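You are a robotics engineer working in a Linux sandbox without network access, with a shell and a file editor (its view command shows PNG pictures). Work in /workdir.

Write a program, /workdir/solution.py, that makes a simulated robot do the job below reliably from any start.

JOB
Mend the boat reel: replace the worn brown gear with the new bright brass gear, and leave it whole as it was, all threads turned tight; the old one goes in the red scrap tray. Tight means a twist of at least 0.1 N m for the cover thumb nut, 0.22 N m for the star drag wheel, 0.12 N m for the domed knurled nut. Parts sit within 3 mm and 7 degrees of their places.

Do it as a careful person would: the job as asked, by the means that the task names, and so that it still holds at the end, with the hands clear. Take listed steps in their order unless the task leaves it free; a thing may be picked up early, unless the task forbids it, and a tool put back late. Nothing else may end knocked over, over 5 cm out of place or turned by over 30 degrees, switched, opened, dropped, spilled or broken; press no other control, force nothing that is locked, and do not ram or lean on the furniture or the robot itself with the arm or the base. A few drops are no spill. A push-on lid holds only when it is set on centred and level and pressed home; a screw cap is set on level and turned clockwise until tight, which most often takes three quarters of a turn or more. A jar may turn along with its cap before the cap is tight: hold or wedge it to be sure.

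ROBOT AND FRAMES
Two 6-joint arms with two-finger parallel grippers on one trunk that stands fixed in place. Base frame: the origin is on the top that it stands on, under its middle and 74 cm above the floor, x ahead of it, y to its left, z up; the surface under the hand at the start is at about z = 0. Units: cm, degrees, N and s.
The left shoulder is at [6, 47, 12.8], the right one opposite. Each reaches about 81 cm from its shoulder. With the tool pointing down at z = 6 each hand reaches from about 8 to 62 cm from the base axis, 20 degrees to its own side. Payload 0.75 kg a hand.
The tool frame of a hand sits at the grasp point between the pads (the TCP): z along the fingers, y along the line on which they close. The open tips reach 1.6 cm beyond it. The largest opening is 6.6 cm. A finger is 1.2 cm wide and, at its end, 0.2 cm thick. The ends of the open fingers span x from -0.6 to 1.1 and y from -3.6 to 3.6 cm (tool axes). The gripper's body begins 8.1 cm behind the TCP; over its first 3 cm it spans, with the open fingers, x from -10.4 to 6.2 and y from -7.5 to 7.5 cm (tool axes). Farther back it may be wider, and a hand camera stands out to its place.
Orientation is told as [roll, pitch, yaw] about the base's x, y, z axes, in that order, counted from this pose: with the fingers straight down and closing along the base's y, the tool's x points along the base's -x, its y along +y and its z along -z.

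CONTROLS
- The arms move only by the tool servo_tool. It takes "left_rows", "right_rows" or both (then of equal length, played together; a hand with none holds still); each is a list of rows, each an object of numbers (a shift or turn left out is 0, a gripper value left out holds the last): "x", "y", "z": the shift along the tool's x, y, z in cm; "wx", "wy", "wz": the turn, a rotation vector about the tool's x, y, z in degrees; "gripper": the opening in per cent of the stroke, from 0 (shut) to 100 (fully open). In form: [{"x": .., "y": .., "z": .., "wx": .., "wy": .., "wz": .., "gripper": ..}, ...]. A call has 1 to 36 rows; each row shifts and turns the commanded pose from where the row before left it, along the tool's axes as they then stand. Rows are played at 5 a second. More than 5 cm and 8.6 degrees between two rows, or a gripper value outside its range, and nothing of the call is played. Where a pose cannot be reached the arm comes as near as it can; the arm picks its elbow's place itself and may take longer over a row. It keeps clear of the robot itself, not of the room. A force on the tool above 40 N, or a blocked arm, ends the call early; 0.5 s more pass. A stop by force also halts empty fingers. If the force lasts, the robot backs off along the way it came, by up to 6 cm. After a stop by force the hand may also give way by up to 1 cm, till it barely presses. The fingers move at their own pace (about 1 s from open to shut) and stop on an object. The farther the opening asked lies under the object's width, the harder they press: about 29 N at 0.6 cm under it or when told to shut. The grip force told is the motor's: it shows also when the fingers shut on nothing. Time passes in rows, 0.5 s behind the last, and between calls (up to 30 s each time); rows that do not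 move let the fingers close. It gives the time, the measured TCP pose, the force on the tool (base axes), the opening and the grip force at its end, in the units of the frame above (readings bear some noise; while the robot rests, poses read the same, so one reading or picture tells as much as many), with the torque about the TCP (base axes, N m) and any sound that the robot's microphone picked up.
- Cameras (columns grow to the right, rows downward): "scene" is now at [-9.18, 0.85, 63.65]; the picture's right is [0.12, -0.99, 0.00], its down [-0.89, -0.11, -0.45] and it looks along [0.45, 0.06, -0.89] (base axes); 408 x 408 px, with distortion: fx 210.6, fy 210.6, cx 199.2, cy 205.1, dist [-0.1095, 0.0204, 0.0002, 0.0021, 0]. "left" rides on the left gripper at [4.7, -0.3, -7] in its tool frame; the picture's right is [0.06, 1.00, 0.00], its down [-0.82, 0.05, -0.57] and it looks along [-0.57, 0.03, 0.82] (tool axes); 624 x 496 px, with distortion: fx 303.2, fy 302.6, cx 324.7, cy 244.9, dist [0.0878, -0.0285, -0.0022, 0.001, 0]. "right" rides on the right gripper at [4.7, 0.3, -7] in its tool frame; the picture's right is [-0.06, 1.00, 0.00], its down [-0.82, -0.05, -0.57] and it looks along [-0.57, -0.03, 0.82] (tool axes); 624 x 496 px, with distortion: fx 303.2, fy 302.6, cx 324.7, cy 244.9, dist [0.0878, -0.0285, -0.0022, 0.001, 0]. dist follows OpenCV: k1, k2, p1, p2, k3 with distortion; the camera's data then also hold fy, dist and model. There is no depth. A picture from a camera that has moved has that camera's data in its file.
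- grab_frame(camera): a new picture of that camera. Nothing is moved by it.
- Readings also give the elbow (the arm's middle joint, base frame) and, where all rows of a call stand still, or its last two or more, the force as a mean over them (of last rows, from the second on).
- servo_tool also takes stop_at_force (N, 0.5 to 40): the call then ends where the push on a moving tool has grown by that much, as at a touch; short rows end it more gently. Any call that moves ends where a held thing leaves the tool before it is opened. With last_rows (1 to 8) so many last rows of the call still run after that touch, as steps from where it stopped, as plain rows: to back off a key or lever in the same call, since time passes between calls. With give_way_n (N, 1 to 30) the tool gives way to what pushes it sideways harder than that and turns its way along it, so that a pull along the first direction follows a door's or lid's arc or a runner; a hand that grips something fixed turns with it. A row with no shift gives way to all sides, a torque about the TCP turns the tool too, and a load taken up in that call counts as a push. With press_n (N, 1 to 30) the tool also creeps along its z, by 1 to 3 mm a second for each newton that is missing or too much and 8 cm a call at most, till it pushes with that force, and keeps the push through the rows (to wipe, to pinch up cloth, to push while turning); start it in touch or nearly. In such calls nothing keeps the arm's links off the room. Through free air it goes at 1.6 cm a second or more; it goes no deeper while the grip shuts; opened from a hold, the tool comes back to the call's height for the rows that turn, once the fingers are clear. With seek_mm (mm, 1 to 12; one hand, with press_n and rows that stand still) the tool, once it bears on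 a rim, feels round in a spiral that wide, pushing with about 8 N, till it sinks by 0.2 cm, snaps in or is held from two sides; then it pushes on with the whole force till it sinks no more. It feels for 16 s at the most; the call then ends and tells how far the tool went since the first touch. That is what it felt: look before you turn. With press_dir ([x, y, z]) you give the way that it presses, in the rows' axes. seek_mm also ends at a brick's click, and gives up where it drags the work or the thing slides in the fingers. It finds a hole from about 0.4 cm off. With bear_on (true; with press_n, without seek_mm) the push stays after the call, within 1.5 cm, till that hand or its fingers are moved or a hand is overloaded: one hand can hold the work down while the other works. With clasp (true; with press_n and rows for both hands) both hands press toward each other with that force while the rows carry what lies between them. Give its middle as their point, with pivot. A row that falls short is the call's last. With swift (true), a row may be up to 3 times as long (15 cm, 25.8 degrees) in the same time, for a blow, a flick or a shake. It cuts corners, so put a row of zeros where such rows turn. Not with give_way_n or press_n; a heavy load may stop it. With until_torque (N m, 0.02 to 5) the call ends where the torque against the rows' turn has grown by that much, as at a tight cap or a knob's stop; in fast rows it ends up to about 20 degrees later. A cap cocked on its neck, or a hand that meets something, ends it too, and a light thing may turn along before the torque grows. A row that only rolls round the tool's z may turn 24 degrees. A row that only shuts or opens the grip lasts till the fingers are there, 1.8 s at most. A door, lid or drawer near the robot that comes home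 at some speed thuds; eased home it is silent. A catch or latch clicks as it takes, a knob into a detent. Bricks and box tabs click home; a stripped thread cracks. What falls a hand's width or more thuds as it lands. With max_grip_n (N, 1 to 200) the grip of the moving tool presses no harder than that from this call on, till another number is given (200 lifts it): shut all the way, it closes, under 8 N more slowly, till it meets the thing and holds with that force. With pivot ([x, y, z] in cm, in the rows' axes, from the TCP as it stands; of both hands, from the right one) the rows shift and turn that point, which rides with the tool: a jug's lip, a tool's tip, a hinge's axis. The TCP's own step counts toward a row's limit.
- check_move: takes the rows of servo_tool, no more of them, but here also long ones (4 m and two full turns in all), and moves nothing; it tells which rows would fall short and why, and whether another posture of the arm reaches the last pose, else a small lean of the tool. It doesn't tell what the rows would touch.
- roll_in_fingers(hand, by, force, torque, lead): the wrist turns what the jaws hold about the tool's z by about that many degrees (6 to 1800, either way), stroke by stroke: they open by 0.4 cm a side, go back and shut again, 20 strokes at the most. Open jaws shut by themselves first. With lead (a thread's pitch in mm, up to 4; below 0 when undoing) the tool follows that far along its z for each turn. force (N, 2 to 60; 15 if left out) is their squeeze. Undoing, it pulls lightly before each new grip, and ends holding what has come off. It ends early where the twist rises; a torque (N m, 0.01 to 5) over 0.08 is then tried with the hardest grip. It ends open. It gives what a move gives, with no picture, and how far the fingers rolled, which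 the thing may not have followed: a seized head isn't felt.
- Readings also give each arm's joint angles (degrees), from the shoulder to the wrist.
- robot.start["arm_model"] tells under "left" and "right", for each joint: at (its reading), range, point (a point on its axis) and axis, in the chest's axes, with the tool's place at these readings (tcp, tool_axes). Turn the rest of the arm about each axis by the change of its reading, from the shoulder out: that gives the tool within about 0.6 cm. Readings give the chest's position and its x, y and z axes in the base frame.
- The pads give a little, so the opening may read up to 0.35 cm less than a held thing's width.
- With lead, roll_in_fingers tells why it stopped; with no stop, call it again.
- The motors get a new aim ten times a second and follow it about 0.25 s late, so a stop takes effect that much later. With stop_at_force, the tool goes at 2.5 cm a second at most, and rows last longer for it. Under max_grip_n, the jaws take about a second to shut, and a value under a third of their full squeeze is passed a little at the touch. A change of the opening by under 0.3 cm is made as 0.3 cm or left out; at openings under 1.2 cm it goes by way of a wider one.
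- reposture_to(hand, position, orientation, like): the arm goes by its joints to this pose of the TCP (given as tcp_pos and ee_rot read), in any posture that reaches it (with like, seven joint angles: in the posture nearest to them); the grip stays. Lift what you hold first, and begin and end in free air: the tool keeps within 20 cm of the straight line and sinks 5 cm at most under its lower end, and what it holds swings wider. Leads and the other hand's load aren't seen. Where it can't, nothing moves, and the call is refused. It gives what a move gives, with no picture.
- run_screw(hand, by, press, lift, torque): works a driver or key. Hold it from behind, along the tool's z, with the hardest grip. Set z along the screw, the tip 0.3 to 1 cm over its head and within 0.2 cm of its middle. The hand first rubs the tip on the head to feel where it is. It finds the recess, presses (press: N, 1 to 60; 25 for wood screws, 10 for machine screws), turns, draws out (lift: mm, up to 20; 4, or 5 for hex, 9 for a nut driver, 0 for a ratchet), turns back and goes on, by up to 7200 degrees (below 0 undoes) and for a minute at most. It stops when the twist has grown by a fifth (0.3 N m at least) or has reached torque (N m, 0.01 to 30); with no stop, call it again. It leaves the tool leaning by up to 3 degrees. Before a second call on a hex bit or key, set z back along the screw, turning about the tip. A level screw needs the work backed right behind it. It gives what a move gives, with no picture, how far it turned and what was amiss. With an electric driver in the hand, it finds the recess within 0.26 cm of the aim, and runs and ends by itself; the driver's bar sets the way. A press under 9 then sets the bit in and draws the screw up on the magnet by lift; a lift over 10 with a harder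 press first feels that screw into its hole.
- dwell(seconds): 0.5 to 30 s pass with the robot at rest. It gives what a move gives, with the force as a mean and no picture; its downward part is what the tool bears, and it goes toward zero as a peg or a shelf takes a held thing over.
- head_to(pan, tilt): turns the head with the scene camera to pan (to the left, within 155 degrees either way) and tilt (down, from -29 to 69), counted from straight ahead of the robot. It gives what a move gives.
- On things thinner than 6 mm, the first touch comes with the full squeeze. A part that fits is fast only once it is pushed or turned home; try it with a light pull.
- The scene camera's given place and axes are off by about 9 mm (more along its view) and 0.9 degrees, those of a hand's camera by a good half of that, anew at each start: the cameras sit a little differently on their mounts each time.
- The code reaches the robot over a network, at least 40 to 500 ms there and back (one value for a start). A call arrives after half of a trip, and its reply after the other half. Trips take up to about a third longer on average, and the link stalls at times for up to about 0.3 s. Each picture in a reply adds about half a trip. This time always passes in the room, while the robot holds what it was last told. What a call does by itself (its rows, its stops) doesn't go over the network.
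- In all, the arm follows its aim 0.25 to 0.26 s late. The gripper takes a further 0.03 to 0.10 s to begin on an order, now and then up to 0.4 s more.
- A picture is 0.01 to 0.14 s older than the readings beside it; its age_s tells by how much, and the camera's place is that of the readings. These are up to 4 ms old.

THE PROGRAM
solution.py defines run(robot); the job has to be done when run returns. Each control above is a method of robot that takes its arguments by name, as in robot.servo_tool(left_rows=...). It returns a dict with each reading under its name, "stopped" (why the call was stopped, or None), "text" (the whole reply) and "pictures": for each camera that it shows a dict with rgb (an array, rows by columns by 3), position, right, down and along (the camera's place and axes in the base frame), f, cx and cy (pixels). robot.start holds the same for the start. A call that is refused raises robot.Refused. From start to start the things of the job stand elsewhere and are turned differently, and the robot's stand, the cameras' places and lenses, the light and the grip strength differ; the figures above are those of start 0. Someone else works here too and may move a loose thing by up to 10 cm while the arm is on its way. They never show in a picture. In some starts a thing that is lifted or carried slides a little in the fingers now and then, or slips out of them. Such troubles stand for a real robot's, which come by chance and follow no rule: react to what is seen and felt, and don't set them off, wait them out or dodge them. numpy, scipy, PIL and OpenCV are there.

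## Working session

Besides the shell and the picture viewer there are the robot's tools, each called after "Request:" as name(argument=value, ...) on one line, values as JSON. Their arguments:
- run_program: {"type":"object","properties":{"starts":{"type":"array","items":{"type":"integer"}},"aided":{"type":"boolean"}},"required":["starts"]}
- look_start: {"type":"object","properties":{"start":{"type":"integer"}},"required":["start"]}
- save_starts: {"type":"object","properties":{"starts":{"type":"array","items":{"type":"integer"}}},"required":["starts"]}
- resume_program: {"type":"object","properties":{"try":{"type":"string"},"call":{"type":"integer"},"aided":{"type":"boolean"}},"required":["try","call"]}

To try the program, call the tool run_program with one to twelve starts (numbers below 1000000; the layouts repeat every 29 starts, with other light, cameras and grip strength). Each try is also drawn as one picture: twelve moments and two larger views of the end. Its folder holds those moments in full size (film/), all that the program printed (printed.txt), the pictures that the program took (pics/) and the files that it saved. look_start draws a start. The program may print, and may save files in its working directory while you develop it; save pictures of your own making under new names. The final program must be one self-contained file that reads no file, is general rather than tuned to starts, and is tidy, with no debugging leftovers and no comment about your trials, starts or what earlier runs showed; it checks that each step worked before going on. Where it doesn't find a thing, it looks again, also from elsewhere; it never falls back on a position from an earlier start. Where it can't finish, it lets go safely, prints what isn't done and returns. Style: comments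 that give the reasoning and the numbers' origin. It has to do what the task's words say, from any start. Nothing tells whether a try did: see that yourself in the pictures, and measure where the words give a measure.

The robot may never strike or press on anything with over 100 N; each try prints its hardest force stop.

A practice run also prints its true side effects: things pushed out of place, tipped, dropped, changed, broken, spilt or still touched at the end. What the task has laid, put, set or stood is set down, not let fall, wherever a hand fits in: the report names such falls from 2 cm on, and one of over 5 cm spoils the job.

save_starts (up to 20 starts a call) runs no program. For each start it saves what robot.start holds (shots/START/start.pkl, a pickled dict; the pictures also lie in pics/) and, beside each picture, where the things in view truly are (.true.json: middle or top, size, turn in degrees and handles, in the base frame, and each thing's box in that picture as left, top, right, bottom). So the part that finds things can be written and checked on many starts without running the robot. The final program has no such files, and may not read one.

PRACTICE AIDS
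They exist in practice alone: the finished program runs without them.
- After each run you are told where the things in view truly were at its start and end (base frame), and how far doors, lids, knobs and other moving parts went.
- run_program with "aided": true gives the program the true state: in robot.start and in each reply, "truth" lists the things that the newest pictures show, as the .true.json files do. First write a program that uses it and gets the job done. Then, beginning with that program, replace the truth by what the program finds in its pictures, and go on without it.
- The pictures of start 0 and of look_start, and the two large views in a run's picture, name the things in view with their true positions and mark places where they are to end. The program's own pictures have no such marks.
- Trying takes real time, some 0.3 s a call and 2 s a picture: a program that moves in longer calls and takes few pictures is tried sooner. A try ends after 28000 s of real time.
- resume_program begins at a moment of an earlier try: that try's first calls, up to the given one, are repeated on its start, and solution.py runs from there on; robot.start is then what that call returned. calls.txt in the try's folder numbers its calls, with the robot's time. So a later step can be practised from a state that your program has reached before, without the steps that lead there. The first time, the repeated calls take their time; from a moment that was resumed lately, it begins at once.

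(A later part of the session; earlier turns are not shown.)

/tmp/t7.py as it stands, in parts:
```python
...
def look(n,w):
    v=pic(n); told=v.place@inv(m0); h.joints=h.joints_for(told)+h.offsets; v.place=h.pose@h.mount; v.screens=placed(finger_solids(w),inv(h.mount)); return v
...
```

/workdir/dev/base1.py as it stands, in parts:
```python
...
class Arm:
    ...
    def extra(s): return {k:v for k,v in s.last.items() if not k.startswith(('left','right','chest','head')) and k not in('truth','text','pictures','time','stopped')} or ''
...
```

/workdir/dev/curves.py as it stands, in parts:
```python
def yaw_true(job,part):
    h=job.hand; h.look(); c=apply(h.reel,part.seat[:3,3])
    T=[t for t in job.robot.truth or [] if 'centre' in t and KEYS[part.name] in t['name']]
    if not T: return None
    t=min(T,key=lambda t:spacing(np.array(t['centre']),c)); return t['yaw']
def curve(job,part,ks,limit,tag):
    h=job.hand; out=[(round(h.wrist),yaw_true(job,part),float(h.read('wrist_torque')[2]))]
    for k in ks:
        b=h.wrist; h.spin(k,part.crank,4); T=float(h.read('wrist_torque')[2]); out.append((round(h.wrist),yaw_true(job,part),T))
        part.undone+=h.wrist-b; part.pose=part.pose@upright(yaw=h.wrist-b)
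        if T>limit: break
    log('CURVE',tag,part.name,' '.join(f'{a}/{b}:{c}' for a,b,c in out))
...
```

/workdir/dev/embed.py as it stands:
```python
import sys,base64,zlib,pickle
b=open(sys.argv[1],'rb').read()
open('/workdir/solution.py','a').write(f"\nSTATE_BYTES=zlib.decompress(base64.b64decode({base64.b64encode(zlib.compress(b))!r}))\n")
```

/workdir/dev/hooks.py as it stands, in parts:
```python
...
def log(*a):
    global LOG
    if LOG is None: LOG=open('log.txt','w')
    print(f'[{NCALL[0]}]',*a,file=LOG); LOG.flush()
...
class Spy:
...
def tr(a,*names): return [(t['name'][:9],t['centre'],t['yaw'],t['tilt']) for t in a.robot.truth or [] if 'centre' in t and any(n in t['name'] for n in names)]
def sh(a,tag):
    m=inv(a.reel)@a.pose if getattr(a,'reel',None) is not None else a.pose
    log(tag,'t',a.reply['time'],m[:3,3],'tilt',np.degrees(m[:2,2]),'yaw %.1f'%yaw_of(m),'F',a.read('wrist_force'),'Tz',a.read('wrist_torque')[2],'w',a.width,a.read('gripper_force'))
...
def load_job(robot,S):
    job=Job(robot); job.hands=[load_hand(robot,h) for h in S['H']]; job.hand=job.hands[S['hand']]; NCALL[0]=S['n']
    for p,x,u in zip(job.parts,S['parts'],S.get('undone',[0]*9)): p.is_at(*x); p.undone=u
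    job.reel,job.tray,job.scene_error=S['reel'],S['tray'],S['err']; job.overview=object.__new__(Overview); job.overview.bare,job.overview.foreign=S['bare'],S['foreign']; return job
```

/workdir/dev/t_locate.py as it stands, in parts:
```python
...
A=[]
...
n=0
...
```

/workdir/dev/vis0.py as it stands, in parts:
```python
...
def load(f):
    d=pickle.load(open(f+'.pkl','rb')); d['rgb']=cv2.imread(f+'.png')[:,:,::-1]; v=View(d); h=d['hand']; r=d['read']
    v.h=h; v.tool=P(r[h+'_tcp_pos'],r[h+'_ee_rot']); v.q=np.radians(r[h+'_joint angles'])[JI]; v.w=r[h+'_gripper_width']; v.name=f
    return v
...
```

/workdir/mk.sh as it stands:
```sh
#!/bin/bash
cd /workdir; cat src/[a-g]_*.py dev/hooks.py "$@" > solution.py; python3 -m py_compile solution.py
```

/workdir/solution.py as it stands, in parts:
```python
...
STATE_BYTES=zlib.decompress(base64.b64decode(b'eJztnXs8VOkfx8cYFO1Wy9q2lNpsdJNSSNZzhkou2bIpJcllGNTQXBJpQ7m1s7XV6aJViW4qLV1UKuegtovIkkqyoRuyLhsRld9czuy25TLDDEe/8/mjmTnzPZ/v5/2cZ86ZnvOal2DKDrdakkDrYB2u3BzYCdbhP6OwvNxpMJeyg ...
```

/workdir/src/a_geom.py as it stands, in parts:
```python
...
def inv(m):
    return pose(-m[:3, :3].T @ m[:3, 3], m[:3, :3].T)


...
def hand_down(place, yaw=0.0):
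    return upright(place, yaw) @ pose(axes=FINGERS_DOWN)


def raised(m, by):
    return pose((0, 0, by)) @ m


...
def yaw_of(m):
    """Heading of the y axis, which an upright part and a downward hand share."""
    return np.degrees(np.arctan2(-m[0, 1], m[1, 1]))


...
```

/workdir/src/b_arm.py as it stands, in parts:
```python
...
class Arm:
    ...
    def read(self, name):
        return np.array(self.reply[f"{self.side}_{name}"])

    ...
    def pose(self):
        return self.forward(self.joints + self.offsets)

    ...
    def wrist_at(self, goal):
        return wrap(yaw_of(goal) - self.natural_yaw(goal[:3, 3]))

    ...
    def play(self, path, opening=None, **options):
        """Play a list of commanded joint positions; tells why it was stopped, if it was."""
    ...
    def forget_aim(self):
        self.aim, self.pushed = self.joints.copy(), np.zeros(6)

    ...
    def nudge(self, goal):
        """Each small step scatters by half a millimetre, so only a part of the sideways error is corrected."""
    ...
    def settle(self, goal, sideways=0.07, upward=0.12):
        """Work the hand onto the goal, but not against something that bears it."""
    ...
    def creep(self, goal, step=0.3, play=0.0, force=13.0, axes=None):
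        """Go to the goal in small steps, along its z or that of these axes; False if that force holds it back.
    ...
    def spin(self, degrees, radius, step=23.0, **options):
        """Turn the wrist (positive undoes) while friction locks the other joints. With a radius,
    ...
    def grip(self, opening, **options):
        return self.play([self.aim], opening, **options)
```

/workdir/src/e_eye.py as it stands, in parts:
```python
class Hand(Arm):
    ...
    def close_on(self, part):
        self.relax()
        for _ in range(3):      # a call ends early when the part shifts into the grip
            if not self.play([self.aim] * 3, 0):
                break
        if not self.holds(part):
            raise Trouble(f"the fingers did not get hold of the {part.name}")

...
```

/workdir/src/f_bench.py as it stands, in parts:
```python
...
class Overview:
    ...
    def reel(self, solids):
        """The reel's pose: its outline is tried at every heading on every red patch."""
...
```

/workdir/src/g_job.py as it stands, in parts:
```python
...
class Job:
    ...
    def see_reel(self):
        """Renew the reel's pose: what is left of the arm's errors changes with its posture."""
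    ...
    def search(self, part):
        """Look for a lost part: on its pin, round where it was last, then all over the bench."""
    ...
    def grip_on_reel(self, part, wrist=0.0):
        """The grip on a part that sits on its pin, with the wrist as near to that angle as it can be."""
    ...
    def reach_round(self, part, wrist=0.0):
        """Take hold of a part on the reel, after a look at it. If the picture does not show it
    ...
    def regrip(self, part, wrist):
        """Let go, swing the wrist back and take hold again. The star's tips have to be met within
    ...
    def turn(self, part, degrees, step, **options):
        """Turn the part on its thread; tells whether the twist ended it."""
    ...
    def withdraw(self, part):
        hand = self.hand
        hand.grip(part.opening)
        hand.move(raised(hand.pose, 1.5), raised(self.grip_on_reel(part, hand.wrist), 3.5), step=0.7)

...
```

Request:
resume_program(try="069_start2001", call=593, aided=true)

```text
start 2001: the program ran to its end; ended at 1277 s after 426 calls; force stops 0; side effects: none; picture: runs/070_start2001/film.png
truly, at the start (base frame, cm): bright brass gear middle [15.8, -12.1, 1.6], turned -44.0 degrees; gear case cover middle [22.0, 1.0, 9.9], turned -90.0 degrees; twin knob handle middle [22.0, -0.3, 15.6], turned -90.0 degrees; cover thumb nut middle [24.1, 3.8, 11.3], turned -90.0 degrees; cover thumb nut middle [19.9, 3.8, 11.3], turned -90.0 degrees; star drag wheel middle [22.0, -0.5, 13.2], turned -90.0 degrees; domed knurled nut middle [22.0, -0.3, 15.3], turned -90.0 degrees; red scrap tray top [21.3, 18.0, 0.4], turned -90.0 degrees; leaflet middle [46.6, 9.9, 13.3], turned -79.0 degrees; red scrap tray middle [21.3, 18.0, 1.1], turned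 -90.0 degrees; yellow parts board middle [12.9, -20.7, 0.9], turned -94.0 degrees; surf reel spool middle [30.8, 38.8, 3.0], turned -90.0 degrees; clutch hood middle [20.3, 38.5, 1.7], turned -90.0 degrees
truly, at the end (base frame, cm): bright brass gear middle [15.8, -12.1, 1.6], turned -44.0 degrees; gear case cover middle [-1.9, 26.8, 1.5], turned -126.0 degrees; white spacer sleeve middle [14.3, 27.8, 1.2], turned -85.0 degrees; twin knob handle middle [3.2, 13.7, 1.7], turned -65.0 degrees; cover thumb nut middle [4.8, 23.3, 0.7], turned -134.0 degrees; cover thumb nut middle [19.9, 3.8, 11.3], turned -7.0 degrees; star drag wheel middle [22.1, -0.1, 13.2], turned 62.0 degrees; domed knurled nut middle [22.0, -0.3, 15.3], turned 58.0 degrees; worn brown gear middle [22.0, -0.3, 9.6], turned -90.0 degrees; red scrap tray top [21.3, 18.0, 0.4], turned -90.0 degrees; red scrap tray middle [21.3, 18.0, 1.1], turned -90.0 degrees; leaflet middle [46.6, 9.9, 13.3], turned -79.0 degrees; yellow parts board middle [12.9, -20.7, 0.9], turned -94.0 degrees; clutch hood middle [20.3, 38.5, 1.7], turned -90.0 degrees; surf reel spool middle [30.8, 38.8, 3.0], turned -90.0 degrees
[644] CURVE PUT near thumb nut 10.0 TRUE [4.8, 23.3, 0.7] y-134 t0 [19.9, 3.8, 11.9] y10 t0
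[712] CURVE LEFT undo near thumb nut 32/-7:-0.03 34/-6:-0.13 38/-3:-0.18 42/1:-0.12 47/5:-0.08 52/10:-0.1 57/15:-0.11 62/20:-0.06 72/30:-0.02
[731] CURVE LEFT do near thumb nut 72/30:-0.02 63/20:0.06 59/17:0.09 55/13:0.08 51/9:0.14 47/5:0.12 43/1:0.15 39/-3:0.18 35/-7:0.18 32/-8:0.34
[774] CURVE PUT star drag wheel 54.0 TRUE [22.1, -0.1, 13.6] y54 t0
[856] CURVE LEFT undo star drag wheel 17/53:-0.24 20/56:-0.32 23/59:-0.36 27/63:-0.29 32/68:-0.22 38/73:-0.17 43/79:-0.13 48/84:-0.03 58/94:-0.1
[887] CURVE LEFT do star drag wheel 58/94:-0.1 49/85:0.05 45/81:0.06 41/77:0.14 37/73:0.18 33/70:0.2 29/66:0.26 25/62:0.3 22/58:0.32 17/54:0.34 13/53:0.35 9/53:0.25 3/57:-0.34 1/59:0.18 -4/66:0.07 -7/63:0.29
[927] CURVE PUT domed nut 60.0 TRUE [22.0, -0.3, 15.9] y60 t0
[997] CURVE LEFT undo domed nut 24/59:-0.18 27/61:-0.19 30/64:-0.17 34/68:-0.15 39/72:-0.17 44/78:-0.09 49/82:-0.11 55/88:-0.05 64/98:-0.07
[1016] CURVE LEFT do domed nut 64/98:-0.07 55/88:0.1 51/84:0.05 47/80:0.07 43/76:0.13 39/73:0.13 36/69:0.17 32/65:0.21 28/61:0.2 24/58:0.26
```

```bash
cd /workdir && cat runs/0[4-7]*/log.txt | grep ">>" | sed -E 's/^\[[0-9]+\] +>> //; s/[0-9.]+/N/g' | cut -c1-170 | sort | uniq -c | sort -rn | head -30; grep -A45 "STEP mount handle" runs/069_start2002/log.txt | grep -v CURVE | cut -c1-200 | head -40
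```

```text
    198 servo_tool {'until_torque': N} stopped in row N (left hand): the torque grew by the amount asked; the commanded pose is now the measured one
    167 servo_tool {'until_torque': N} stopped in row N (right hand): the torque grew by the amount asked; the commanded pose is now the measured one
     57 check_move {} right hand would fall short: row N, N (row N: the arm would meet the robot's body; short b
     40 check_move {} left hand would fall short: row N, N (row N: the arm would meet the robot's body; short by
     38 check_move {} right hand would fall short: row N, N, N (row N: the arm would meet the robot's body; shor
     17 check_move {} left hand would fall short: row N, N, N (row N: the arm would meet the robot's body; short
     10 check_move {} right hand would fall short: row N, N, N, N (row N: the arm would meet the robot's body; s
      8 servo_tool {} left hand out of reach, approached as far as the arm can: row N (row N: the arm would meet the robot's body; short by N cm and N degrees)
      4 servo_tool {} stopped in row N (left hand): the held thing left the tool; the commanded pose is now the measured one
      3 check_move {} right hand would fall short: row N, N, N, N (row N: the arm would meet the robot's body; 
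      3 check_move {} right hand would fall short: row N (row N: the arm would meet the robot's body; short by N
      3 check_move {} left hand would fall short: row N, N, N, N (row N: the arm would meet the robot's body; sh
      2 servo_tool {} heard: thud | stopped in row N (left hand): the held thing left the tool; the commanded pose is now the measured one
      2 servo_tool {'until_torque': N} stopped in row N (right hand): the held thing left the tool; the commanded pose is now the measured one
      2 servo_tool {'until_torque': N} stopped in row N (left hand): the held thing left the tool; the commanded pose is now the measured one
      2 check_move {} right hand would fall short: row N, N, N (row N: the arm would meet the robot's body; sho
      2 check_move {} left hand would fall short: row N, N, N (row N: the arm would meet the robot's body; shor
      1 servo_tool {} heard: thud
      1 roll_in_fingers {'hand': 'left', 'by': -N, 'force': N} fingers rolled: -N | strokes: N | stopped: it turns too hard, or the strokes slip, at about N N m
      1 check_move {} right hand would fall short: row N, N, N, N, N, N (row N: the arm would meet the robot's b
      1 check_move {} left hand would fall short: row N, N, N, N, N, N, N (row N: the arm would meet the robot's
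[1282] STEP mount handle
[1284] easiest 4.3 0 0
[1286] onbench p1286 handle 0.64 [13.47  5.17  1.67] lean 0 TRUE [13.0, 5.5, 1.7] y-68 t0
[1287] easiest 0.2 0 30
[1289] onbench p1289 handle 0.69 [13.49  5.17  1.67] lean 0 TRUE [13.0, 5.5, 1.7] y-68 t0
[1290] easiest 0.1 0 30
[1301] picked handle 1.71 [ 0.11  0.07 -0.06  0.01 -0.17  0.02] skew 0
[1304] inhand p1304 handle 0.88 [ 0.01 -0.04  0.06 -0.45 -0.5   0.02]
[1304] reel p1304 0.91 [-0.02  0.02  0.08 -0.02  0.06  0.04]
[1307] inhand p1307 handle 0.85 [-0.   -0.01  0.01 -0.12  0.11 -0.01]
[1307] reel p1307 0.93 [ 0.01 -0.03 -0.02  0.   -0.03 -0.06]
[1310] over handle [ 0.02 -0.01  1.88]
[1324] blocked 13 0.71 -0.09
[1325] lowered handle [-0.03 -0.05  0.11  0.75 -0.31 -0.21] [-1.8 -5.8 -7.7] 
[1329] reel p1329 0.83 [-0.02  0.04 -0.01 -0.01 -0.08 -0.04]
[1329] onpin p1329 handle 0.86 [ 0.   -0.    0.01  0.2  -1.69  0.12] TRUE [26.9, -5.3, 15.6] y-90 t2
[1329] CHECKPOINT 15 t 1663.9
[1329] STEP mount domed nut
[1331] easiest 4.2 0 0
[1333] onbench p1333 domed nut 0.5 [ 14.43 -12.49   0.8 ] lean 0 TRUE [14.1, -12.1, 0.8] y-55 t0
[1334] easiest 0.0 0 9
[1336] onbench p1336 domed nut 0.54 [ 14.44 -12.49   0.76] lean 0 TRUE [14.1, -12.1, 0.8] y-55 t0
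[1337] easiest 0.0 0 9
[1348] picked domed nut 1.98 [-0.06  0.06 -0.05 -0.03  0.15  0.11] skew 0
[1351] inhand p1351 domed nut 0.92 [ 0.02 -0.   -0.01  0.15  0.07 -0.  ]
[1351] reel p1351 0.84 [-0.04  0.05 -0.02 -0.13 -0.   -0.04]
[1354] inhand p1354 domed nut 1.0 [ 0.01  0.01 -0.02 -0.03 -0.13 -0.  ]
[1354] reel p1354 0.85 [ 0.05  0.    0.04  0.05 -0.   -0.03]
[1358] over domed nut [ 0.01 -0.    1.3 ]
[1363] blocked 14 0.34 -0.31
[1364] lowered domed nut [  0.03   0.02   0.73  -0.34  -0.67 160.04] [-2.  -4.8 -0.7] 
[1367] turn domed nut -300 1860 {'until_torque': 0.08} Tz 0.03 w 1.98 [-0.02 -0.03  2.41] 
[1371] blocked 17 1.07 0.67
[1372] lift domed nut False 1.98 [ 4.4  9.4 13.7]
[1379] turn domed nut -321 1539 {'until_torque': 0.08} Tz -0.06 w 1.95 [0.01 0.05 2.27] 
[1383] turn domed nut -322 1217 {'until_torque': 0.08} Tz 0.03 w 1.95 [0.01 0.03 2.26] 
[1387] turn domed nut -321 895 {'until_torque': 0.08} Tz 0.03 w 1.95 [-0.01  0.04  2.17] 
[1391] turn domed nut -322 574 {'until_torque': 0.08} Tz 0.02 w 1.95 [-0.01  0.01  2.14] 
[1398] turn domed nut -321 252 {'until_torque': 0.08} Tz 0.02 w 1.98 [-0.01 -0.01  2.03] 
[1402]    >> servo_tool {'until_torque': 0.08} stopped in row 14 (right hand): the torque grew by the amount asked; the commanded pose is now the measured one
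```

```bash
cd /workdir && for f in runs/0{45,49,69}*/log.txt; do grep -A60 "STEP mount handle" $f | grep -E "lowered handle|onpin.*handle" | tail -2 | sed -E 's/^\[[0-9]+\] //; s/onpin p[0-9]+ handle//; s/lowered handle//; s/TRUE \[[^]]*\]//' | tr '\n' ' '; echo; done | grep -v '^$'; echo; for f in runs/0{45,49,69}*/log.txt; do grep -A60 "STEP mount cover" $f | grep -E "lowered cover|onpin.*cover" | tail -2 | sed -E 's/^\[[0-9]+\] //; s/onpin p[0-9]+ cover//; s/lowered cover//; s/TRUE \[[^]]*\]//' | tr '\n' ' '; echo; done | grep -v '^$'
```

```text
 [-0.01  0.14  0.41 -0.47 -0.25 -0.15] [-5.7 11.  -8.2]   0.85 [-0.    0.01  0.01 -2.06 -0.62 -0.14]  y-90 t2 
 [-0.01 -0.02 -0.04 -0.1   0.   -0.06] [ 6.4 12.   4.5]   0.81 [-0.01 -0.01 -0.02  0.87 -0.82  0.05]  y-90 t1 
 [-0.05 -0.06  0.29 -0.31  0.18  0.04] [-4.5 -7.7 -6.9]   0.81 [-0.    0.    0.    0.08  0.67  0.24]  y-90 t2 
 [-0.05  0.09  0.17  0.96  0.35  0.28] [-5.3 14.5 -7.6]   0.85 [-0.01  0.02  0.01 -1.2  -0.86  0.51]  y-90 t1 
 [ 0.01  0.02  0.05  0.45 -0.44  0.05] [4.2 4.5 6.6]   0.86 [ 0.01  0.    0.03 -1.17  0.38 -0.16]  y-90 t1 
 [-0.01 -0.08  0.2   0.75 -0.55  0.08] [-2.7 -6.  -6.7]   0.83 [-0.   -0.    0.01  0.02  0.9   0.36]  y-90 t2 
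 [-0.02 -0.03  0.01  0.62 -0.23 -0.09] [-0.1 -1.5  0.2]   0.84 [ 0.01 -0.01  0.02 -0.21 -0.33 -0.06]  y-90 t0 
 [-0.01 -0.06  0.06 -0.76 -0.12 -0.13] [-1.   2.9 -5.4]   0.79 [-0.01 -0.01  0.06 -0.27 -0.33 -0.09]  y90 t0 
 [ 0.01  0.05  0.1  -0.81 -0.38  0.08] [-4.1 12.4 -5. ]   0.83 [ 0.    0.01  0.   -0.83  0.95 -0.07]  y-90 t2 
 [ 0.03  0.06  0.11 -0.07  0.04  0.02] [-8.  17.3 -6.8]   0.86 [ 0.    0.01  0.03  0.22  0.33 -0.09]  y-90 t1 
 [ 0.05 -0.02  0.3  -0.82 -0.1   0.1 ] [-5.4 11.5 -7.2]   0.81 [-0.   -0.    0.01 -0.12 -0.12  0.09]  y90 t0 
 [ 0.    0.05  0.13  0.32  0.16 -0.09] [-9.8 12.4  5.2]   0.87 [ 0.01  0.    0.04  0.35  0.42 -0.37]  y-90 t1 
 [ 0.01  0.04 -0.02  0.06  0.07  0.04] [  4.9 -15.8   5.9]   0.87 [ 0.    0.01  0.07  0.96  0.48 -0.05]  y-90 t1 
 [ 0.02 -0.02  0.01 -0.31 -0.08 -0.21] [ 6.5 11.9  9.8]   0.82 [ 0.01 -0.01  0.03 -0.31 -0.24 -0.23]  y-90 t0 
 [-0.04  0.05  0.15  0.02  0.16  0.12] [-2.5  7.8 -2.2]   0.81 [-0.    0.01 -0.01 -1.29 -0.73  0.08]  y-90 t1 
 [ 0.02 -0.   -0.    0.06 -0.04 -0.03] [ 5.6 12.2  9.9]   0.89 [ 0.   -0.    0.03 -1.07  0.28 -0.05]  y-90 t1 
 [-0.04 -0.09  0.28  0.59 -0.23  0.01] [-5.1 -6.8 -6.6]   0.84 [ 0.   -0.    0.08 -0.91  0.08 -0.04]  y-90 t1 
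 [ 0.01  0.06  0.1   0.82  0.31 -0.07] [-1.5  2.6  1.5]   0.82 [-0.    0.01  0.02 -0.09  0.79 -0.14]  y-90 t1 
 [-0.03 -0.05  0.11  0.75 -0.31 -0.21] [-1.8 -5.8 -7.7]   0.86 [ 0.   -0.    0.01  0.2  -1.69  0.12]  y-90 t2 
 [-0.04 -0.01 -0.02 -0.4   0.26  0.22] [3.6 7.3 4. ]   0.88 [ 0.01 -0.01  0.01 -0.2   0.15 -0.01]  y-90 t1 

 [ 0.06 -0.06 -0.04 -1.02 -0.34  0.14] [  7.1 -13.5   7.9]   0.84 [ 0.   -0.    0.01  0.02  0.18  1.35]  y-89 t0 
 [-0.01  0.08 -0.    0.27 -0.09 -0.18] [ -6.2 -10.7  -0.3]   0.79 [-0.    0.    0.06  0.44 -0.22  0.07]  y-90 t0 
 [ 0.05  0.09  0.06  0.8  -0.72  0.25] [3.6 5.8 4.5]   0.71 [-0.01 -0.    0.08  0.2  -0.18 -0.02]  y-90 t0 
 [-0.04  0.04  0.11  0.33  0.08 -0.01] [ 1.1 -2.4  7.8]   0.84 [-0.01 -0.    0.03  0.03 -0.01  0.55]  y-90 t0 
 [-0.02 -0.02  0.05 -0.85 -0.33  0.14] [  4.2 -11.9  12.8]   0.83 [ 0.   -0.    0.01 -0.   -0.   -0.29]  y-90 t0 
 [ 0.03  0.07 -0.08  0.71 -0.44 -0.06] [3.4 6.  8.3]   0.73 [0.01 0.   0.02 0.54 0.59 0.05]  y-90 t0 
 [ 0.05  0.07  0.01  1.12 -0.87  0.05] [3.  8.5 5.3]   0.71 [-0.    0.01  0.05  0.31 -0.2  -0.08]  y-90 t0 
 [-0.01  0.04 -0.1   0.46 -0.2  -0.06] [-2.7 -6.9  0.8]   0.66 [-0.01  0.01  0.05  0.38 -0.57  0.04]  y-90 t0 
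 [-0.01 -0.07  0.04 -1.12 -0.13  0.15] [ 1.8 -8.2  3.4]   0.79 [ 0.01 -0.    0.1   0.35  0.57 -0.16]  y-90 t0 
 [ 0.01 -0.05  0.09 -1.31 -0.31  0.06] [  2.1 -11.8   0.3]   0.76 [ 0.02 -0.    0.06  0.34  0.64  1.22]  y-90 t0 
 [-0.   -0.09  0.05 -0.66 -0.1  -0.08] [ 0.3 -2.5  0.2]   0.82 [ 0.   -0.01  0.03  0.03 -0.23  0.74]  y-90 t0 
 [-0.02 -0.07  0.09 -1.4  -0.37  0.24] [-0.3  4.7  1.6]   0.79 [-0.   -0.    0.    0.24 -0.26 -0.88]  y-90 t0 
 [ 0.01 -0.04  0.   -0.74 -0.45  0.14] [ 2.7 -7.1  8. ]   0.86 [ 0.    0.    0.01 -0.05  0.25  0.22]  y-90 t0 
 [-0.01  0.04  0.15 -0.34 -0.12 -0.17] [-1.9  3.9 -6.9]   0.8 [-0.01  0.    0.04 -0.14 -0.49  0.76]  y-90 t0 
 [-0.02  0.09 -0.01  0.88 -0.44  0.04] [ 4.3 10.6  5.5]   0.73 [-0.01 -0.01  0.1   0.26 -0.43  0.1 ]  y-90 t0 
 [-0.   -0.05  0.08 -0.83 -0.21 -0.04] [ 0.8 -4.2  6.9]   0.8 [ 0.01 -0.01  0.08  0.42  0.31 -0.13]  y-90 t0 
 [-0.01  0.11 -0.04  0.59 -0.2  -0.02] [ -6.9 -10.9   0.7]   0.73 [0.   0.01 0.07 0.42 0.03 0.13]  y-90 t0 
 [-0.01  0.06 -0.    0.37 -0.27 -0.15] [ -5.  -11.4   3.8]   0.78 [-0.   -0.01  0.09  0.2  -0.13  0.35]  y-90 t0 
 [-0.   -0.08  0.1  -1.71 -0.52 -0.03] [-3.7 -2.7 10.3]   0.75 [ 0.02 -0.01  0.06 -0.01  1.31  0.36]  y-90 t0 
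 [ 0.02  0.11 -0.12  1.5  -0.57  0.13] [ 6.7 15.5  7.9]   0.67 [ 0.    0.    0.04  0.35 -0.25 -0.45]  y-90 t0 
 [-0.02  0.08 -0.09  0.69 -0.32 -0.07] [2.9 7.9 7.9]   0.68 [-0.    0.    0.07  0.46  0.12  0.37]  y-90 t0 
```

```bash
cd /workdir && cat > /tmp/probe.py <<'EOF'
def run(robot):
    robot=Spy(robot); S=pickle.loads(STATE_BYTES); job=load_job(robot,S); h=job.hand; h.take(robot.start); h.forget_aim()
    part=job.stack[0]; job.see_reel(); out=[]
    def state(tag): h.look(); out.append(f"{tag} {[(t[1],t[2],t[3]) for t in tr(h,'twin','domed')]} Tz {h.read('wrist_torque')[2]} F {h.thrust:.0f} z {(inv(h.reel)@h.pose)[2,3]:.2f}")
    def take(w):
        h.grip(part.opening); g=raised(job.grip_on_reel(part,w),0.25)
        if h.pose[2,3]<g[2,3]-0.1: h.creep(raised(h.pose,g[2,3]-h.pose[2,3]),0.2)
        h.spin(w-h.wrist_at(h.pose),0); h.creep(g,0.2); h.settle(g); h.close_on(part)
    def measure(tag):
        take(60); h.spin(-80,0,10,until_torque=0.15); h.spin(-50,0,2,until_torque=0.2); state(tag)
        h.spin(12,0,2); h.spin(100,0,10); h.grip(part.opening)
    def press(w,depth):
        h.spin(w-h.wrist_at(h.pose),0); g=job.grip_on_reel(part,w); h.creep(raised(g,-depth),0.2); state('pressing'); h.creep(raised(g,0.25),0.2); state('released')
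    take(-80); h.spin(110,0,10); measure('control')
    press(-80,0.35); measure('pressed'); measure('again')
    press(-109,0.35); measure('pressed sym'); measure('again')
    press(-135,0.35); measure('pressed other'); measure('again')
    print('\n'.join(out))
EOF
./mk.sh /tmp/probe.py; python3 dev/embed.py runs/053_start2004/state_0.pkl
```

```text
(no output)
```

Request:
resume_program(try="052_start2004", call=27, aided=true)

```text
start 2004: the program ran to its end; ended at 251 s after 164 calls; force stops 0; side effects: none; picture: runs/071_start2004/film.png
truly, at the start (base frame, cm): bright brass gear middle [20.4, -16.9, 1.6], turned -31.0 degrees; gear case cover middle [22.0, 1.0, 9.9], turned -90.0 degrees; twin knob handle middle [22.0, -0.3, 15.6], turned -90.0 degrees; cover thumb nut middle [24.1, 3.8, 11.3], turned -90.0 degrees; cover thumb nut middle [19.9, 3.8, 11.3], turned -90.0 degrees; star drag wheel middle [22.0, -0.5, 13.2], turned -90.0 degrees; domed knurled nut middle [22.0, -0.3, 15.3], turned -90.0 degrees; red scrap tray top [21.3, 18.0, 0.4], turned -90.0 degrees; red scrap tray middle [21.3, 18.0, 1.1], turned -90.0 degrees; yellow parts board middle [22.9, -22.3, 0.9], turned -91.0 degrees; surf reel spool middle [30.8, 38.8, 3.0], turned -90.0 degrees; leaflet middle [53.4, 1.3, 13.3], turned -92.0 degrees; clutch hood middle [20.3, 38.5, 1.7], turned -90.0 degrees; white parts board middle [27.2, 45.0, 0.8], turned -90.0 degrees; roller clutch middle [19.8, 46.2, 1.6], turned -90.0 degrees; surf reel rotor middle [30.6, 50.5, 3.7], turned -90.0 degrees
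truly, at the end (base frame, cm): bright brass gear middle [20.4, -16.9, 1.6], turned -31.0 degrees; gear case cover middle [22.0, 1.0, 9.9], turned -90.0 degrees; white spacer sleeve middle [22.0, -0.3, 11.5], turned -90.0 degrees; twin knob handle middle [22.0, -0.3, 15.6], turned -79.0 degrees; cover thumb nut middle [24.1, 3.8, 11.3], turned -90.0 degrees; cover thumb nut middle [19.9, 3.8, 11.3], turned -90.0 degrees; star drag wheel middle [22.0, -0.5, 13.2], turned -90.0 degrees; domed knurled nut middle [22.0, -0.3, 15.3], turned 25.0 degrees; red scrap tray top [21.3, 18.0, 0.4], turned -90.0 degrees; red scrap tray middle [21.3, 18.0, 1.1], turned -90.0 degrees; yellow parts board middle [22.9, -22.3, 0.9], turned -91.0 degrees; leaflet middle [53.4, 1.3, 13.3], turned -92.0 degrees; clutch hood middle [20.3, 38.5, 1.7], turned -90.0 degrees; surf reel spool middle [30.8, 38.8, 3.0], turned -90.0 degrees
control [([22.0, -0.3, 15.5], -91.0, 0), ([22.0, -0.3, 15.3], -99.0, 0)] Tz -0.13 F 3 z 16.66
pressing [([22.0, -0.3, 15.6], -91.0, 0), ([22.0, -0.3, 15.3], 6.0, 0)] Tz -0.01 F 6 z 16.06
released [([22.0, -0.3, 15.6], -91.0, 0), ([22.0, -0.3, 15.3], 6.0, 0)] Tz 0.05 F -6 z 16.77
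pressed [([22.0, -0.3, 15.6], -92.0, 0), ([22.0, -0.3, 15.3], -81.0, 0)] Tz 0.05 F -1 z 16.52
again [([22.0, -0.3, 15.6], -77.0, 0), ([22.0, -0.3, 15.3], -76.0, 0)] Tz -0.19 F 9 z 16.83
pressing [([22.0, -0.3, 15.5], -77.0, 0), ([22.0, -0.3, 15.3], 36.0, 0)] Tz 0.04 F 14 z 16.05
released [([22.0, -0.4, 15.6], -77.0, 1), ([22.0, -0.3, 15.3], 36.0, 0)] Tz 0.03 F -8 z 16.72
pressed sym [([22.0, -0.3, 15.6], -77.0, 0), ([22.0, -0.3, 15.3], -76.0, 0)] Tz 0.25 F 3 z 16.47
again [([22.0, -0.3, 15.6], -78.0, 0), ([22.0, -0.3, 15.3], -77.0, 0)] Tz 0.21 F -0 z 16.58
pressing [([22.0, -0.4, 15.5], -78.0, 2), ([22.0, -0.3, 15.3], 28.0, 0)] Tz -0.02 F 5 z 16.01
released [([22.0, -0.4, 15.5], -78.0, 2), ([22.0, -0.3, 15.3], 28.0, 0)] Tz 0.01 F -8 z 16.77
pressed other [([22.0, -0.3, 15.6], -78.0, 0), ([22.0, -0.3, 15.3], -77.0, 0)] Tz -0.09 F 4 z 16.54
again [([22.0, -0.3, 15.6], -79.0, 0), ([22.0, -0.3, 15.3], -78.0, 0)] Tz 0.26 F 1 z 16.57
```

```bash
cd /workdir && cat > /tmp/base.py <<'EOF'
def run(robot):
    global job,h,part,out
    robot=Spy(robot); S=pickle.loads(STATE_BYTES); job=load_job(robot,S); h=job.hand; h.take(robot.start); h.forget_aim()
    part=job.stack[0]; job.see_reel(); out=[]
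    try: probe()
    finally: print('\n'.join(out))
def state(tag): h.look(); out.append(f"[{NCALL[0]}] {tag} {[(t[1],t[2],t[3]) for t in tr(h,'twin','domed')]} Tz {h.read('wrist_torque')[2]} F {h.thrust:.0f} z {(inv(h.reel)@h.pose)[2,3]:.2f} {extra(h.reply)[:40]}")
def take(w):
    h.grip(part.opening); g=raised(job.grip_on_reel(part,w),0.25)
    if h.pose[2,3]<g[2,3]-0.1: h.creep(raised(h.pose,g[2,3]-h.pose[2,3]),0.2)
    h.spin(w-h.wrist_at(h.pose),0); h.creep(g,0.2); h.settle(g); h.close_on(part)
def stall(tag): take(60); h.spin(-80,0,10,until_torque=0.15); h.spin(-50,0,2,until_torque=0.2); state(tag)
def loosen(): h.spin(12,0,2); h.spin(100,0,10); h.grip(part.opening)
def measure(tag): stall(tag); loosen()
def press(w,depth,force=13):
    h.spin(w-h.wrist_at(h.pose),0); g=job.grip_on_reel(part,w); h.creep(raised(g,-depth),0.2,force=force); state('pressed'); h.creep(raised(g,0.25),0.2)
EOF
cat > /tmp/probe.py <<'EOF'
def probe():
    take(-80); h.spin(110,0,10); measure('control'); measure('control2')
    press(-109,0.35); stall('touched')
    for k in range(3):
        take(30); h.spin(-6,0,0.2); state('creep')
    take(30)
    for k in range(12):
        h.nudge(raised(h.pose,0.15))
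        if h.thrust<-16: break
    state('pull'); h.spin(-20,0,1); state('pull-turn')
    h.grip(part.opening); take(-60); loosen(); state('loose')
    h.spin(-109-h.wrist_at(h.pose),0); g=job.grip_on_reel(part,-109); h.creep(raised(g,-0.2),0.2)
    h.play([h.aim]*15,press_n=25); state('press25'); h.forget_aim(); h.creep(raised(g,0.3),0.2); measure('after25')
EOF
./mk.sh /tmp/base.py /tmp/probe.py; python3 dev/embed.py runs/053_start2004/state_0.pkl
```

```text
(no output)
```

Request:
resume_program(try="052_start2004", call=27, aided=true)

```text
start 2004: the program ran to its end; ended at 281 s after 210 calls; force stops 0; side effects: none; picture: runs/072_start2004/film.png
truly, at the start (base frame, cm): bright brass gear middle [20.4, -16.9, 1.6], turned -31.0 degrees; gear case cover middle [22.0, 1.0, 9.9], turned -90.0 degrees; twin knob handle middle [22.0, -0.3, 15.6], turned -90.0 degrees; cover thumb nut middle [24.1, 3.8, 11.3], turned -90.0 degrees; cover thumb nut middle [19.9, 3.8, 11.3], turned -90.0 degrees; star drag wheel middle [22.0, -0.5, 13.2], turned -90.0 degrees; domed knurled nut middle [22.0, -0.3, 15.3], turned -90.0 degrees; red scrap tray top [21.3, 18.0, 0.4], turned -90.0 degrees; red scrap tray middle [21.3, 18.0, 1.1], turned -90.0 degrees; yellow parts board middle [22.9, -22.3, 0.9], turned -91.0 degrees; surf reel spool middle [30.8, 38.8, 3.0], turned -90.0 degrees; leaflet middle [53.4, 1.3, 13.3], turned -92.0 degrees; clutch hood middle [20.3, 38.5, 1.7], turned -90.0 degrees; white parts board middle [27.2, 45.0, 0.8], turned -90.0 degrees; roller clutch middle [19.8, 46.2, 1.6], turned -90.0 degrees; surf reel rotor middle [30.6, 50.5, 3.7], turned -90.0 degrees
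truly, at the end (base frame, cm): bright brass gear middle [20.4, -16.9, 1.6], turned -31.0 degrees; gear case cover middle [22.0, 1.0, 9.9], turned -90.0 degrees; white spacer sleeve middle [22.0, -0.3, 11.5], turned -90.0 degrees; twin knob handle middle [22.0, -0.3, 15.6], turned -29.0 degrees; cover thumb nut middle [24.1, 3.8, 11.3], turned -90.0 degrees; cover thumb nut middle [19.9, 3.8, 11.3], turned -90.0 degrees; star drag wheel middle [22.0, -0.5, 13.2], turned -84.0 degrees; domed knurled nut middle [22.0, -0.3, 15.3], turned 50.0 degrees; red scrap tray top [21.3, 18.0, 0.4], turned -90.0 degrees; red scrap tray middle [21.3, 18.0, 1.1], turned -90.0 degrees; yellow parts board middle [22.9, -22.3, 0.9], turned -91.0 degrees; leaflet middle [53.4, 1.3, 13.3], turned -92.0 degrees; clutch hood middle [20.3, 38.5, 1.7], turned -90.0 degrees; surf reel spool middle [30.8, 38.8, 3.0], turned -90.0 degrees
[51] control [([22.0, -0.3, 15.5], -91.0, 0), ([22.0, -0.3, 15.3], -100.0, 0)] Tz -0.06 F 2 z 16.73 stopped in row 25 (left hand): the torqu
[66] control2 [([22.0, -0.3, 15.5], -92.0, 0), ([22.0, -0.3, 15.3], -100.0, 0)] Tz 0.33 F 6 z 16.65 
[76] pressed [([22.0, -0.3, 15.6], -92.0, 0), ([22.0, -0.3, 15.3], 0.0, 0)] Tz 0.09 F 15 z 16.04 
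[98] touched [([22.0, -0.3, 15.6], -92.0, 0), ([22.0, -0.3, 15.3], -76.0, 0)] Tz -0.15 F 2 z 16.54 stopped in row 4 (left hand): the torque
[108] creep [([22.0, -0.3, 15.6], -93.0, 0), ([22.0, -0.3, 15.3], -77.0, 0)] Tz 0.21 F 8 z 16.68 
[122] creep [([22.0, -0.3, 15.6], -94.0, 0), ([22.0, -0.3, 15.3], -78.0, 0)] Tz 0.23 F 0 z 16.71 
[138] creep [([22.0, -0.3, 15.6], -94.0, 0), ([22.0, -0.3, 15.3], -79.0, 0)] Tz 0.22 F 3 z 16.49 
[154] pull [([22.0, -0.3, 15.6], -94.0, 0), ([22.0, -0.3, 15.3], -79.0, 0)] Tz 0.0 F -18 z 16.56 
[156] pull-turn [([22.0, -0.3, 15.6], -95.0, 0), ([22.0, -0.3, 15.3], -80.0, 0)] Tz 0.21 F -14 z 16.62 
[173] loose [([22.0, -0.3, 15.6], -94.0, 0), ([22.0, -0.3, 15.3], -10.0, 0)] Tz -0.01 F 4 z 16.79 
[180] press25 [([22.0, -0.2, 15.5], -95.0, 3), ([22.0, -0.3, 15.3], -10.0, 0)] Tz 0.0 F 30 z 16.00 
[230] after25 [([22.0, -0.3, 15.6], -29.0, 0), ([22.0, -0.3, 15.3], -61.0, 0)] Tz 0.05 F -0 z 16.57
```

```bash
cd /workdir && cat > /tmp/probe.py <<'EOF'
def probe():
    take(-80); h.spin(110,0,10); h.grip(part.opening)
    press(-109,0.35); stall('touched')
    h.grip(4.5); g=h.reel@hand_down((0,0,15.55),-90); h.spin(h.wrist_at(g)-h.wrist_at(h.pose),0); h.creep(g,0.2); h.settle(g); state('astride')
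    h.spin(-45,0,5); h.spin(-30,0,1.5,until_torque=0.1); sh(h,'met'); state('met %.1f'%yaw_of(inv(h.reel)@h.pose))
    for k in range(8):
        h.spin(-3,0,1); state('crank %.1f'%yaw_of(inv(h.reel)@h.pose))
    h.spin(30,0,5); state('back')
EOF
./mk.sh /tmp/base.py /tmp/probe.py; python3 dev/embed.py runs/053_start2004/state_0.pkl
```

```text
(no output)
```

Request:
resume_program(try="052_start2004", call=27, aided=true)

```text
start 2004: the program ran to its end; ended at 105 s after 70 calls; force stops 0; side effects: none; picture: runs/073_start2004/film.png
truly, at the start (base frame, cm): bright brass gear middle [20.4, -16.9, 1.6], turned -31.0 degrees; gear case cover middle [22.0, 1.0, 9.9], turned -90.0 degrees; twin knob handle middle [22.0, -0.3, 15.6], turned -90.0 degrees; cover thumb nut middle [24.1, 3.8, 11.3], turned -90.0 degrees; cover thumb nut middle [19.9, 3.8, 11.3], turned -90.0 degrees; star drag wheel middle [22.0, -0.5, 13.2], turned -90.0 degrees; domed knurled nut middle [22.0, -0.3, 15.3], turned -90.0 degrees; red scrap tray top [21.3, 18.0, 0.4], turned -90.0 degrees; red scrap tray middle [21.3, 18.0, 1.1], turned -90.0 degrees; yellow parts board middle [22.9, -22.3, 0.9], turned -91.0 degrees; surf reel spool middle [30.8, 38.8, 3.0], turned -90.0 degrees; leaflet middle [53.4, 1.3, 13.3], turned -92.0 degrees; clutch hood middle [20.3, 38.5, 1.7], turned -90.0 degrees; white parts board middle [27.2, 45.0, 0.8], turned -90.0 degrees; roller clutch middle [19.8, 46.2, 1.6], turned -90.0 degrees; surf reel rotor middle [30.6, 50.5, 3.7], turned -90.0 degrees
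truly, at the end (base frame, cm): bright brass gear middle [20.4, -16.9, 1.6], turned -31.0 degrees; gear case cover middle [22.0, 1.0, 9.9], turned -90.0 degrees; white spacer sleeve middle [22.0, -0.3, 11.5], turned -90.0 degrees; twin knob handle middle [22.0, -0.3, 15.6], turned -109.0 degrees; cover thumb nut middle [24.1, 3.8, 11.3], turned -90.0 degrees; cover thumb nut middle [19.9, 3.8, 11.3], turned -90.0 degrees; star drag wheel middle [22.0, -0.5, 13.2], turned -90.0 degrees; domed knurled nut middle [22.0, -0.3, 15.3], turned -95.0 degrees; red scrap tray top [21.3, 18.0, 0.4], turned -90.0 degrees; red scrap tray middle [21.3, 18.0, 1.1], turned -90.0 degrees; yellow parts board middle [22.9, -22.3, 0.9], turned -91.0 degrees; leaflet middle [53.4, 1.3, 13.3], turned -92.0 degrees; clutch hood middle [20.3, 38.5, 1.7], turned -90.0 degrees; surf reel spool middle [30.8, 38.8, 3.0], turned -90.0 degrees
[47] pressed [([22.0, -0.3, 15.6], -90.0, 0), ([22.0, -0.3, 15.3], 20.0, 0)] Tz -0.03 F 10 z 16.06 
[63] touched [([22.0, -0.3, 15.6], -90.0, 0), ([22.0, -0.3, 15.3], -78.0, 0)] Tz -0.06 F 4 z 16.55 stopped in row 12 (left hand): the torqu
[72] astride [([22.0, -0.3, 15.6], -90.0, 0), ([22.0, -0.3, 15.3], -78.0, 0)] Tz 0.02 F 5 z 15.53 
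[75] met -150.1 [([22.0, -0.3, 15.6], -91.0, 0), ([22.0, -0.3, 15.3], -78.0, 0)] Tz 0.02 F 2 z 15.44 stopped in row 13 (left hand): the torqu
[77] crank -150.6 [([22.0, -0.3, 15.6], -91.0, 0), ([22.0, -0.3, 15.3], -78.0, 0)] Tz 0.57 F -9 z 15.45 
[79] crank -153.1 [([22.0, -0.3, 15.6], -94.0, 0), ([22.0, -0.3, 15.3], -80.0, 0)] Tz 0.72 F -11 z 15.45 
[81] crank -155.3 [([22.0, -0.3, 15.6], -96.0, 0), ([22.0, -0.3, 15.3], -82.0, 0)] Tz 0.86 F -3 z 15.45 
[83] crank -157.9 [([22.0, -0.3, 15.6], -98.0, 0), ([22.0, -0.3, 15.3], -85.0, 0)] Tz 1.03 F 9 z 15.45 
[85] crank -160.6 [([22.0, -0.3, 15.6], -101.0, 0), ([22.0, -0.3, 15.3], -87.0, 0)] Tz 1.19 F 7 z 15.47 
[87] crank -163.1 [([22.0, -0.3, 15.6], -103.0, 0), ([22.0, -0.3, 15.3], -89.0, 0)] Tz 1.22 F -1 z 15.48 
[89] crank -165.6 [([22.0, -0.3, 15.6], -106.0, 0), ([22.0, -0.3, 15.3], -92.0, 0)] Tz 1.34 F -0 z 15.47 
[91] crank -168.2 [([22.0, -0.3, 15.6], -109.0, 0), ([22.0, -0.3, 15.3], -94.0, 0)] Tz 1.43 F -0 z 15.47 
[93] back [([22.0, -0.3, 15.6], -109.0, 0), ([22.0, -0.3, 15.3], -95.0, 0)] Tz -0.01 F 1 z 15.47
```

```bash
cd /workdir && cat > dev/depth.py <<'EOF'
import sys,glob,re,pickle,numpy as np
KEY={'domed nut':'domed','star drag wheel':'star','far thumb nut':'thumb','near thumb nut':'thumb'}
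def T(run,p,key,pick):
    d=pickle.load(open(f'{run}/{p}.pkl','rb')); ts=[t for t in d['truth'] or [] if 'centre' in t and key in t['name']]
    return min(ts,key=lambda t:np.linalg.norm(np.array(t['centre'][:2])-d['tool'][:2,3])) if ts else None
for run in sorted(sum((glob.glob(f'runs/{r}_*') for r in sys.argv[1:]),[])):
    try: L=open(run+'/log.txt').read()
    except: continue
    row=[]
    for name,key in KEY.items():
        m=re.search(rf'STEP mount {name}\n(.*?)CHECKPOINT',L,re.S)
        if not m: continue
        s=m.group(1); a=re.findall(rf'inhand (p\d+) {name}',s); b=re.findall(rf'onpin (p\d+) {name}',s)
        if not a or not b: continue
        try: A,B=T(run,a[-1],key,0),T(run,b[-1],key,0)
        except Exception as e: continue
        if A and B:
            row.append(f"{name[:4]} {(B['yaw']-A['yaw']+180)%360-180:5.0f}")
            if key=='domed':
                H0,H1=T(run,a[-1],'twin',0),T(run,b[-1],'twin',0); row[-1]+=f" (h t{H0['tilt']} z{H0['centre'][2]} y{H0['yaw']:.0f}>{H1['yaw']:.0f} z{H1['centre'][2]})"
    if row: print(run[5:].ljust(14),' | '.join(row))
EOF
python3 dev/depth.py 03[5-9] 04[0-9] 069 070
```

```text
039_start14    far     -7 | near   -24
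039_start16    dome   -14 (h t1 z15.6 y-90>-90 z15.6) | star    24 | far    -10 | near   -20
039_start2     far    -41 | near    -8
039_start21    far    -27 | near    -4
041_start14    star   -19
041_start16    star   -17
042_start15    dome   -11 (h t1 z15.6 y-90>-92 z15.6) | star     3 | far      5 | near    -8
042_start18    dome     7 (h t2 z15.6 y-90>-91 z15.6) | star   -17 | far    -22 | near   -19
042_start2     dome     5 (h t1 z15.6 y-90>-91 z15.6) | star  -109 | far    -11 | near    12
042_start21    dome     3 (h t1 z15.6 y-90>-91 z15.6) | star   -11 | far    -13 | near    -9
042_start22    dome     5 (h t1 z15.6 y-90>-90 z15.6) | star    -9 | far    -11 | near    -3
042_start23    dome     4 (h t0 z15.6 y-90>-91 z15.6) | star    -8 | far    -65 | near    -3
042_start26    dome     0 (h t1 z15.6 y-90>-92 z15.6) | star     5 | far    -26 | near    -8
042_start8     dome     6 (h t0 z15.6 y-90>-90 z15.6) | star     5 | far    -27 | near   -20
045_start1003  dome     2 (h t2 z15.6 y-90>-91 z15.6) | star    34 | far    -19 | near    -8
045_start291   dome    -9 (h t1 z15.6 y-90>-90 z15.6) | star    -5 | far    -10 | near    -4
045_start294   dome     3 (h t2 z15.6 y-90>-91 z15.6) | star   -13 | far    -30 | near   -16
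045_start295   dome     6 (h t1 z15.6 y-90>-90 z15.6) | star    -9 | far    -14 | near     3
045_start300   near    -3
045_start301   dome     1 (h t1 z15.6 y-90>-90 z15.6) | star   -12 | far    -15 | near    -7
045_start304   dome   -76 (h t2 z15.6 y-90>-90 z15.6) | star    -9 | far    -22 | near    16
045_start315   dome   -10 (h t0 z15.6 y-90>-91 z15.6) | star     4 | far    -36 | near    -4
045_start318   dome   -15 (h t0 z15.6 y90>89 z15.6) | star     4 | far    -13 | near    -7
049_start290   dome     6 (h t2 z15.6 y-90>-91 z15.6) | star     4 | far    -15 | near    -5
049_start296   dome     7 (h t1 z15.6 y-90>-90 z15.6) | star     5 | far     -5 | near    22
049_start297   dome     7 (h t0 z15.6 y90>90 z15.6) | star     4 | far    -24 | near    -7
049_start299   dome     0 (h t1 z15.6 y-90>-94 z15.6) | star     4 | far    -12 | near    -8
049_start300   dome     0 (h t1 z15.6 y-90>-90 z15.6) | star   -11 | far    -11 | near     4
049_start302   dome     7 (h t0 z15.6 y-90>-91 z15.6) | star     6 | far    -18 | near    -4
049_start303   dome   -19 (h t1 z15.6 y-90>-91 z15.6) | star    -9 | far    -18 | near  -176
049_start314   dome   -11 (h t1 z15.6 y-90>-91 z15.6) | star   109 | far    -29 | near   -16
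049_start317   dome     4 (h t1 z15.6 y-90>-91 z15.6) | star     5 | far    -27 | near   -24
069_start2001  dome     8 (h t1 z15.6 y-90>-91 z15.6) | star    10 | far     -7 | near     5
069_start2002  dome     7 (h t2 z15.6 y-90>-90 z15.6) | star    11 | far     -9 | near     7
069_start2003  dome    -9 (h t1 z15.6 y-90>-91 z15.6) | star   -12 | far    -16 | near     2
```

```bash
cd /workdir && sed -n '1,15p' dev/curves.py > /tmp/cv.py && cat > /tmp/probe.py <<'EOF'
def run(robot):
    robot=Spy(robot); S=pickle.loads(STATE_BYTES); job=load_job(robot,S); h=job.hand
    far,near,cover=job.stack[4:7]
    for k,shift in enumerate([(0.1,0.15,0),(-0.1,-0.15,0)]):
        for p in (far,near):
            job.reach_round(p,-120); job.turn(p,30,3); job.regrip(p,-120); job.turn(p,200,15); log('CURVE loose',p.name,yaw_true(job,p)); job.withdraw(p)
        job.reach_round(cover); h.nudge(pose(shift)@raised(h.pose,0.1)); h.nudge(pose(shift)@h.pose); job.withdraw(cover)
        for p in (near,far):
            job.reach_round(p,150); y=yaw_true(job,p); job.turn(p,-((y+50)%360),15); job.regrip(p,40)
            curve(job,p,[-4]*16,0.24,'jiggled'); job.withdraw(p)
    print(''.join(l.replace('.0:',':')[:330] for l in open('log.txt') if 'CURVE' in l or 'TROUBLE' in l))
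EOF
./mk.sh /tmp/cv.py /tmp/probe.py; python3 dev/embed.py runs/069_start2001/state_4.pkl
```

```text
(no output)
```

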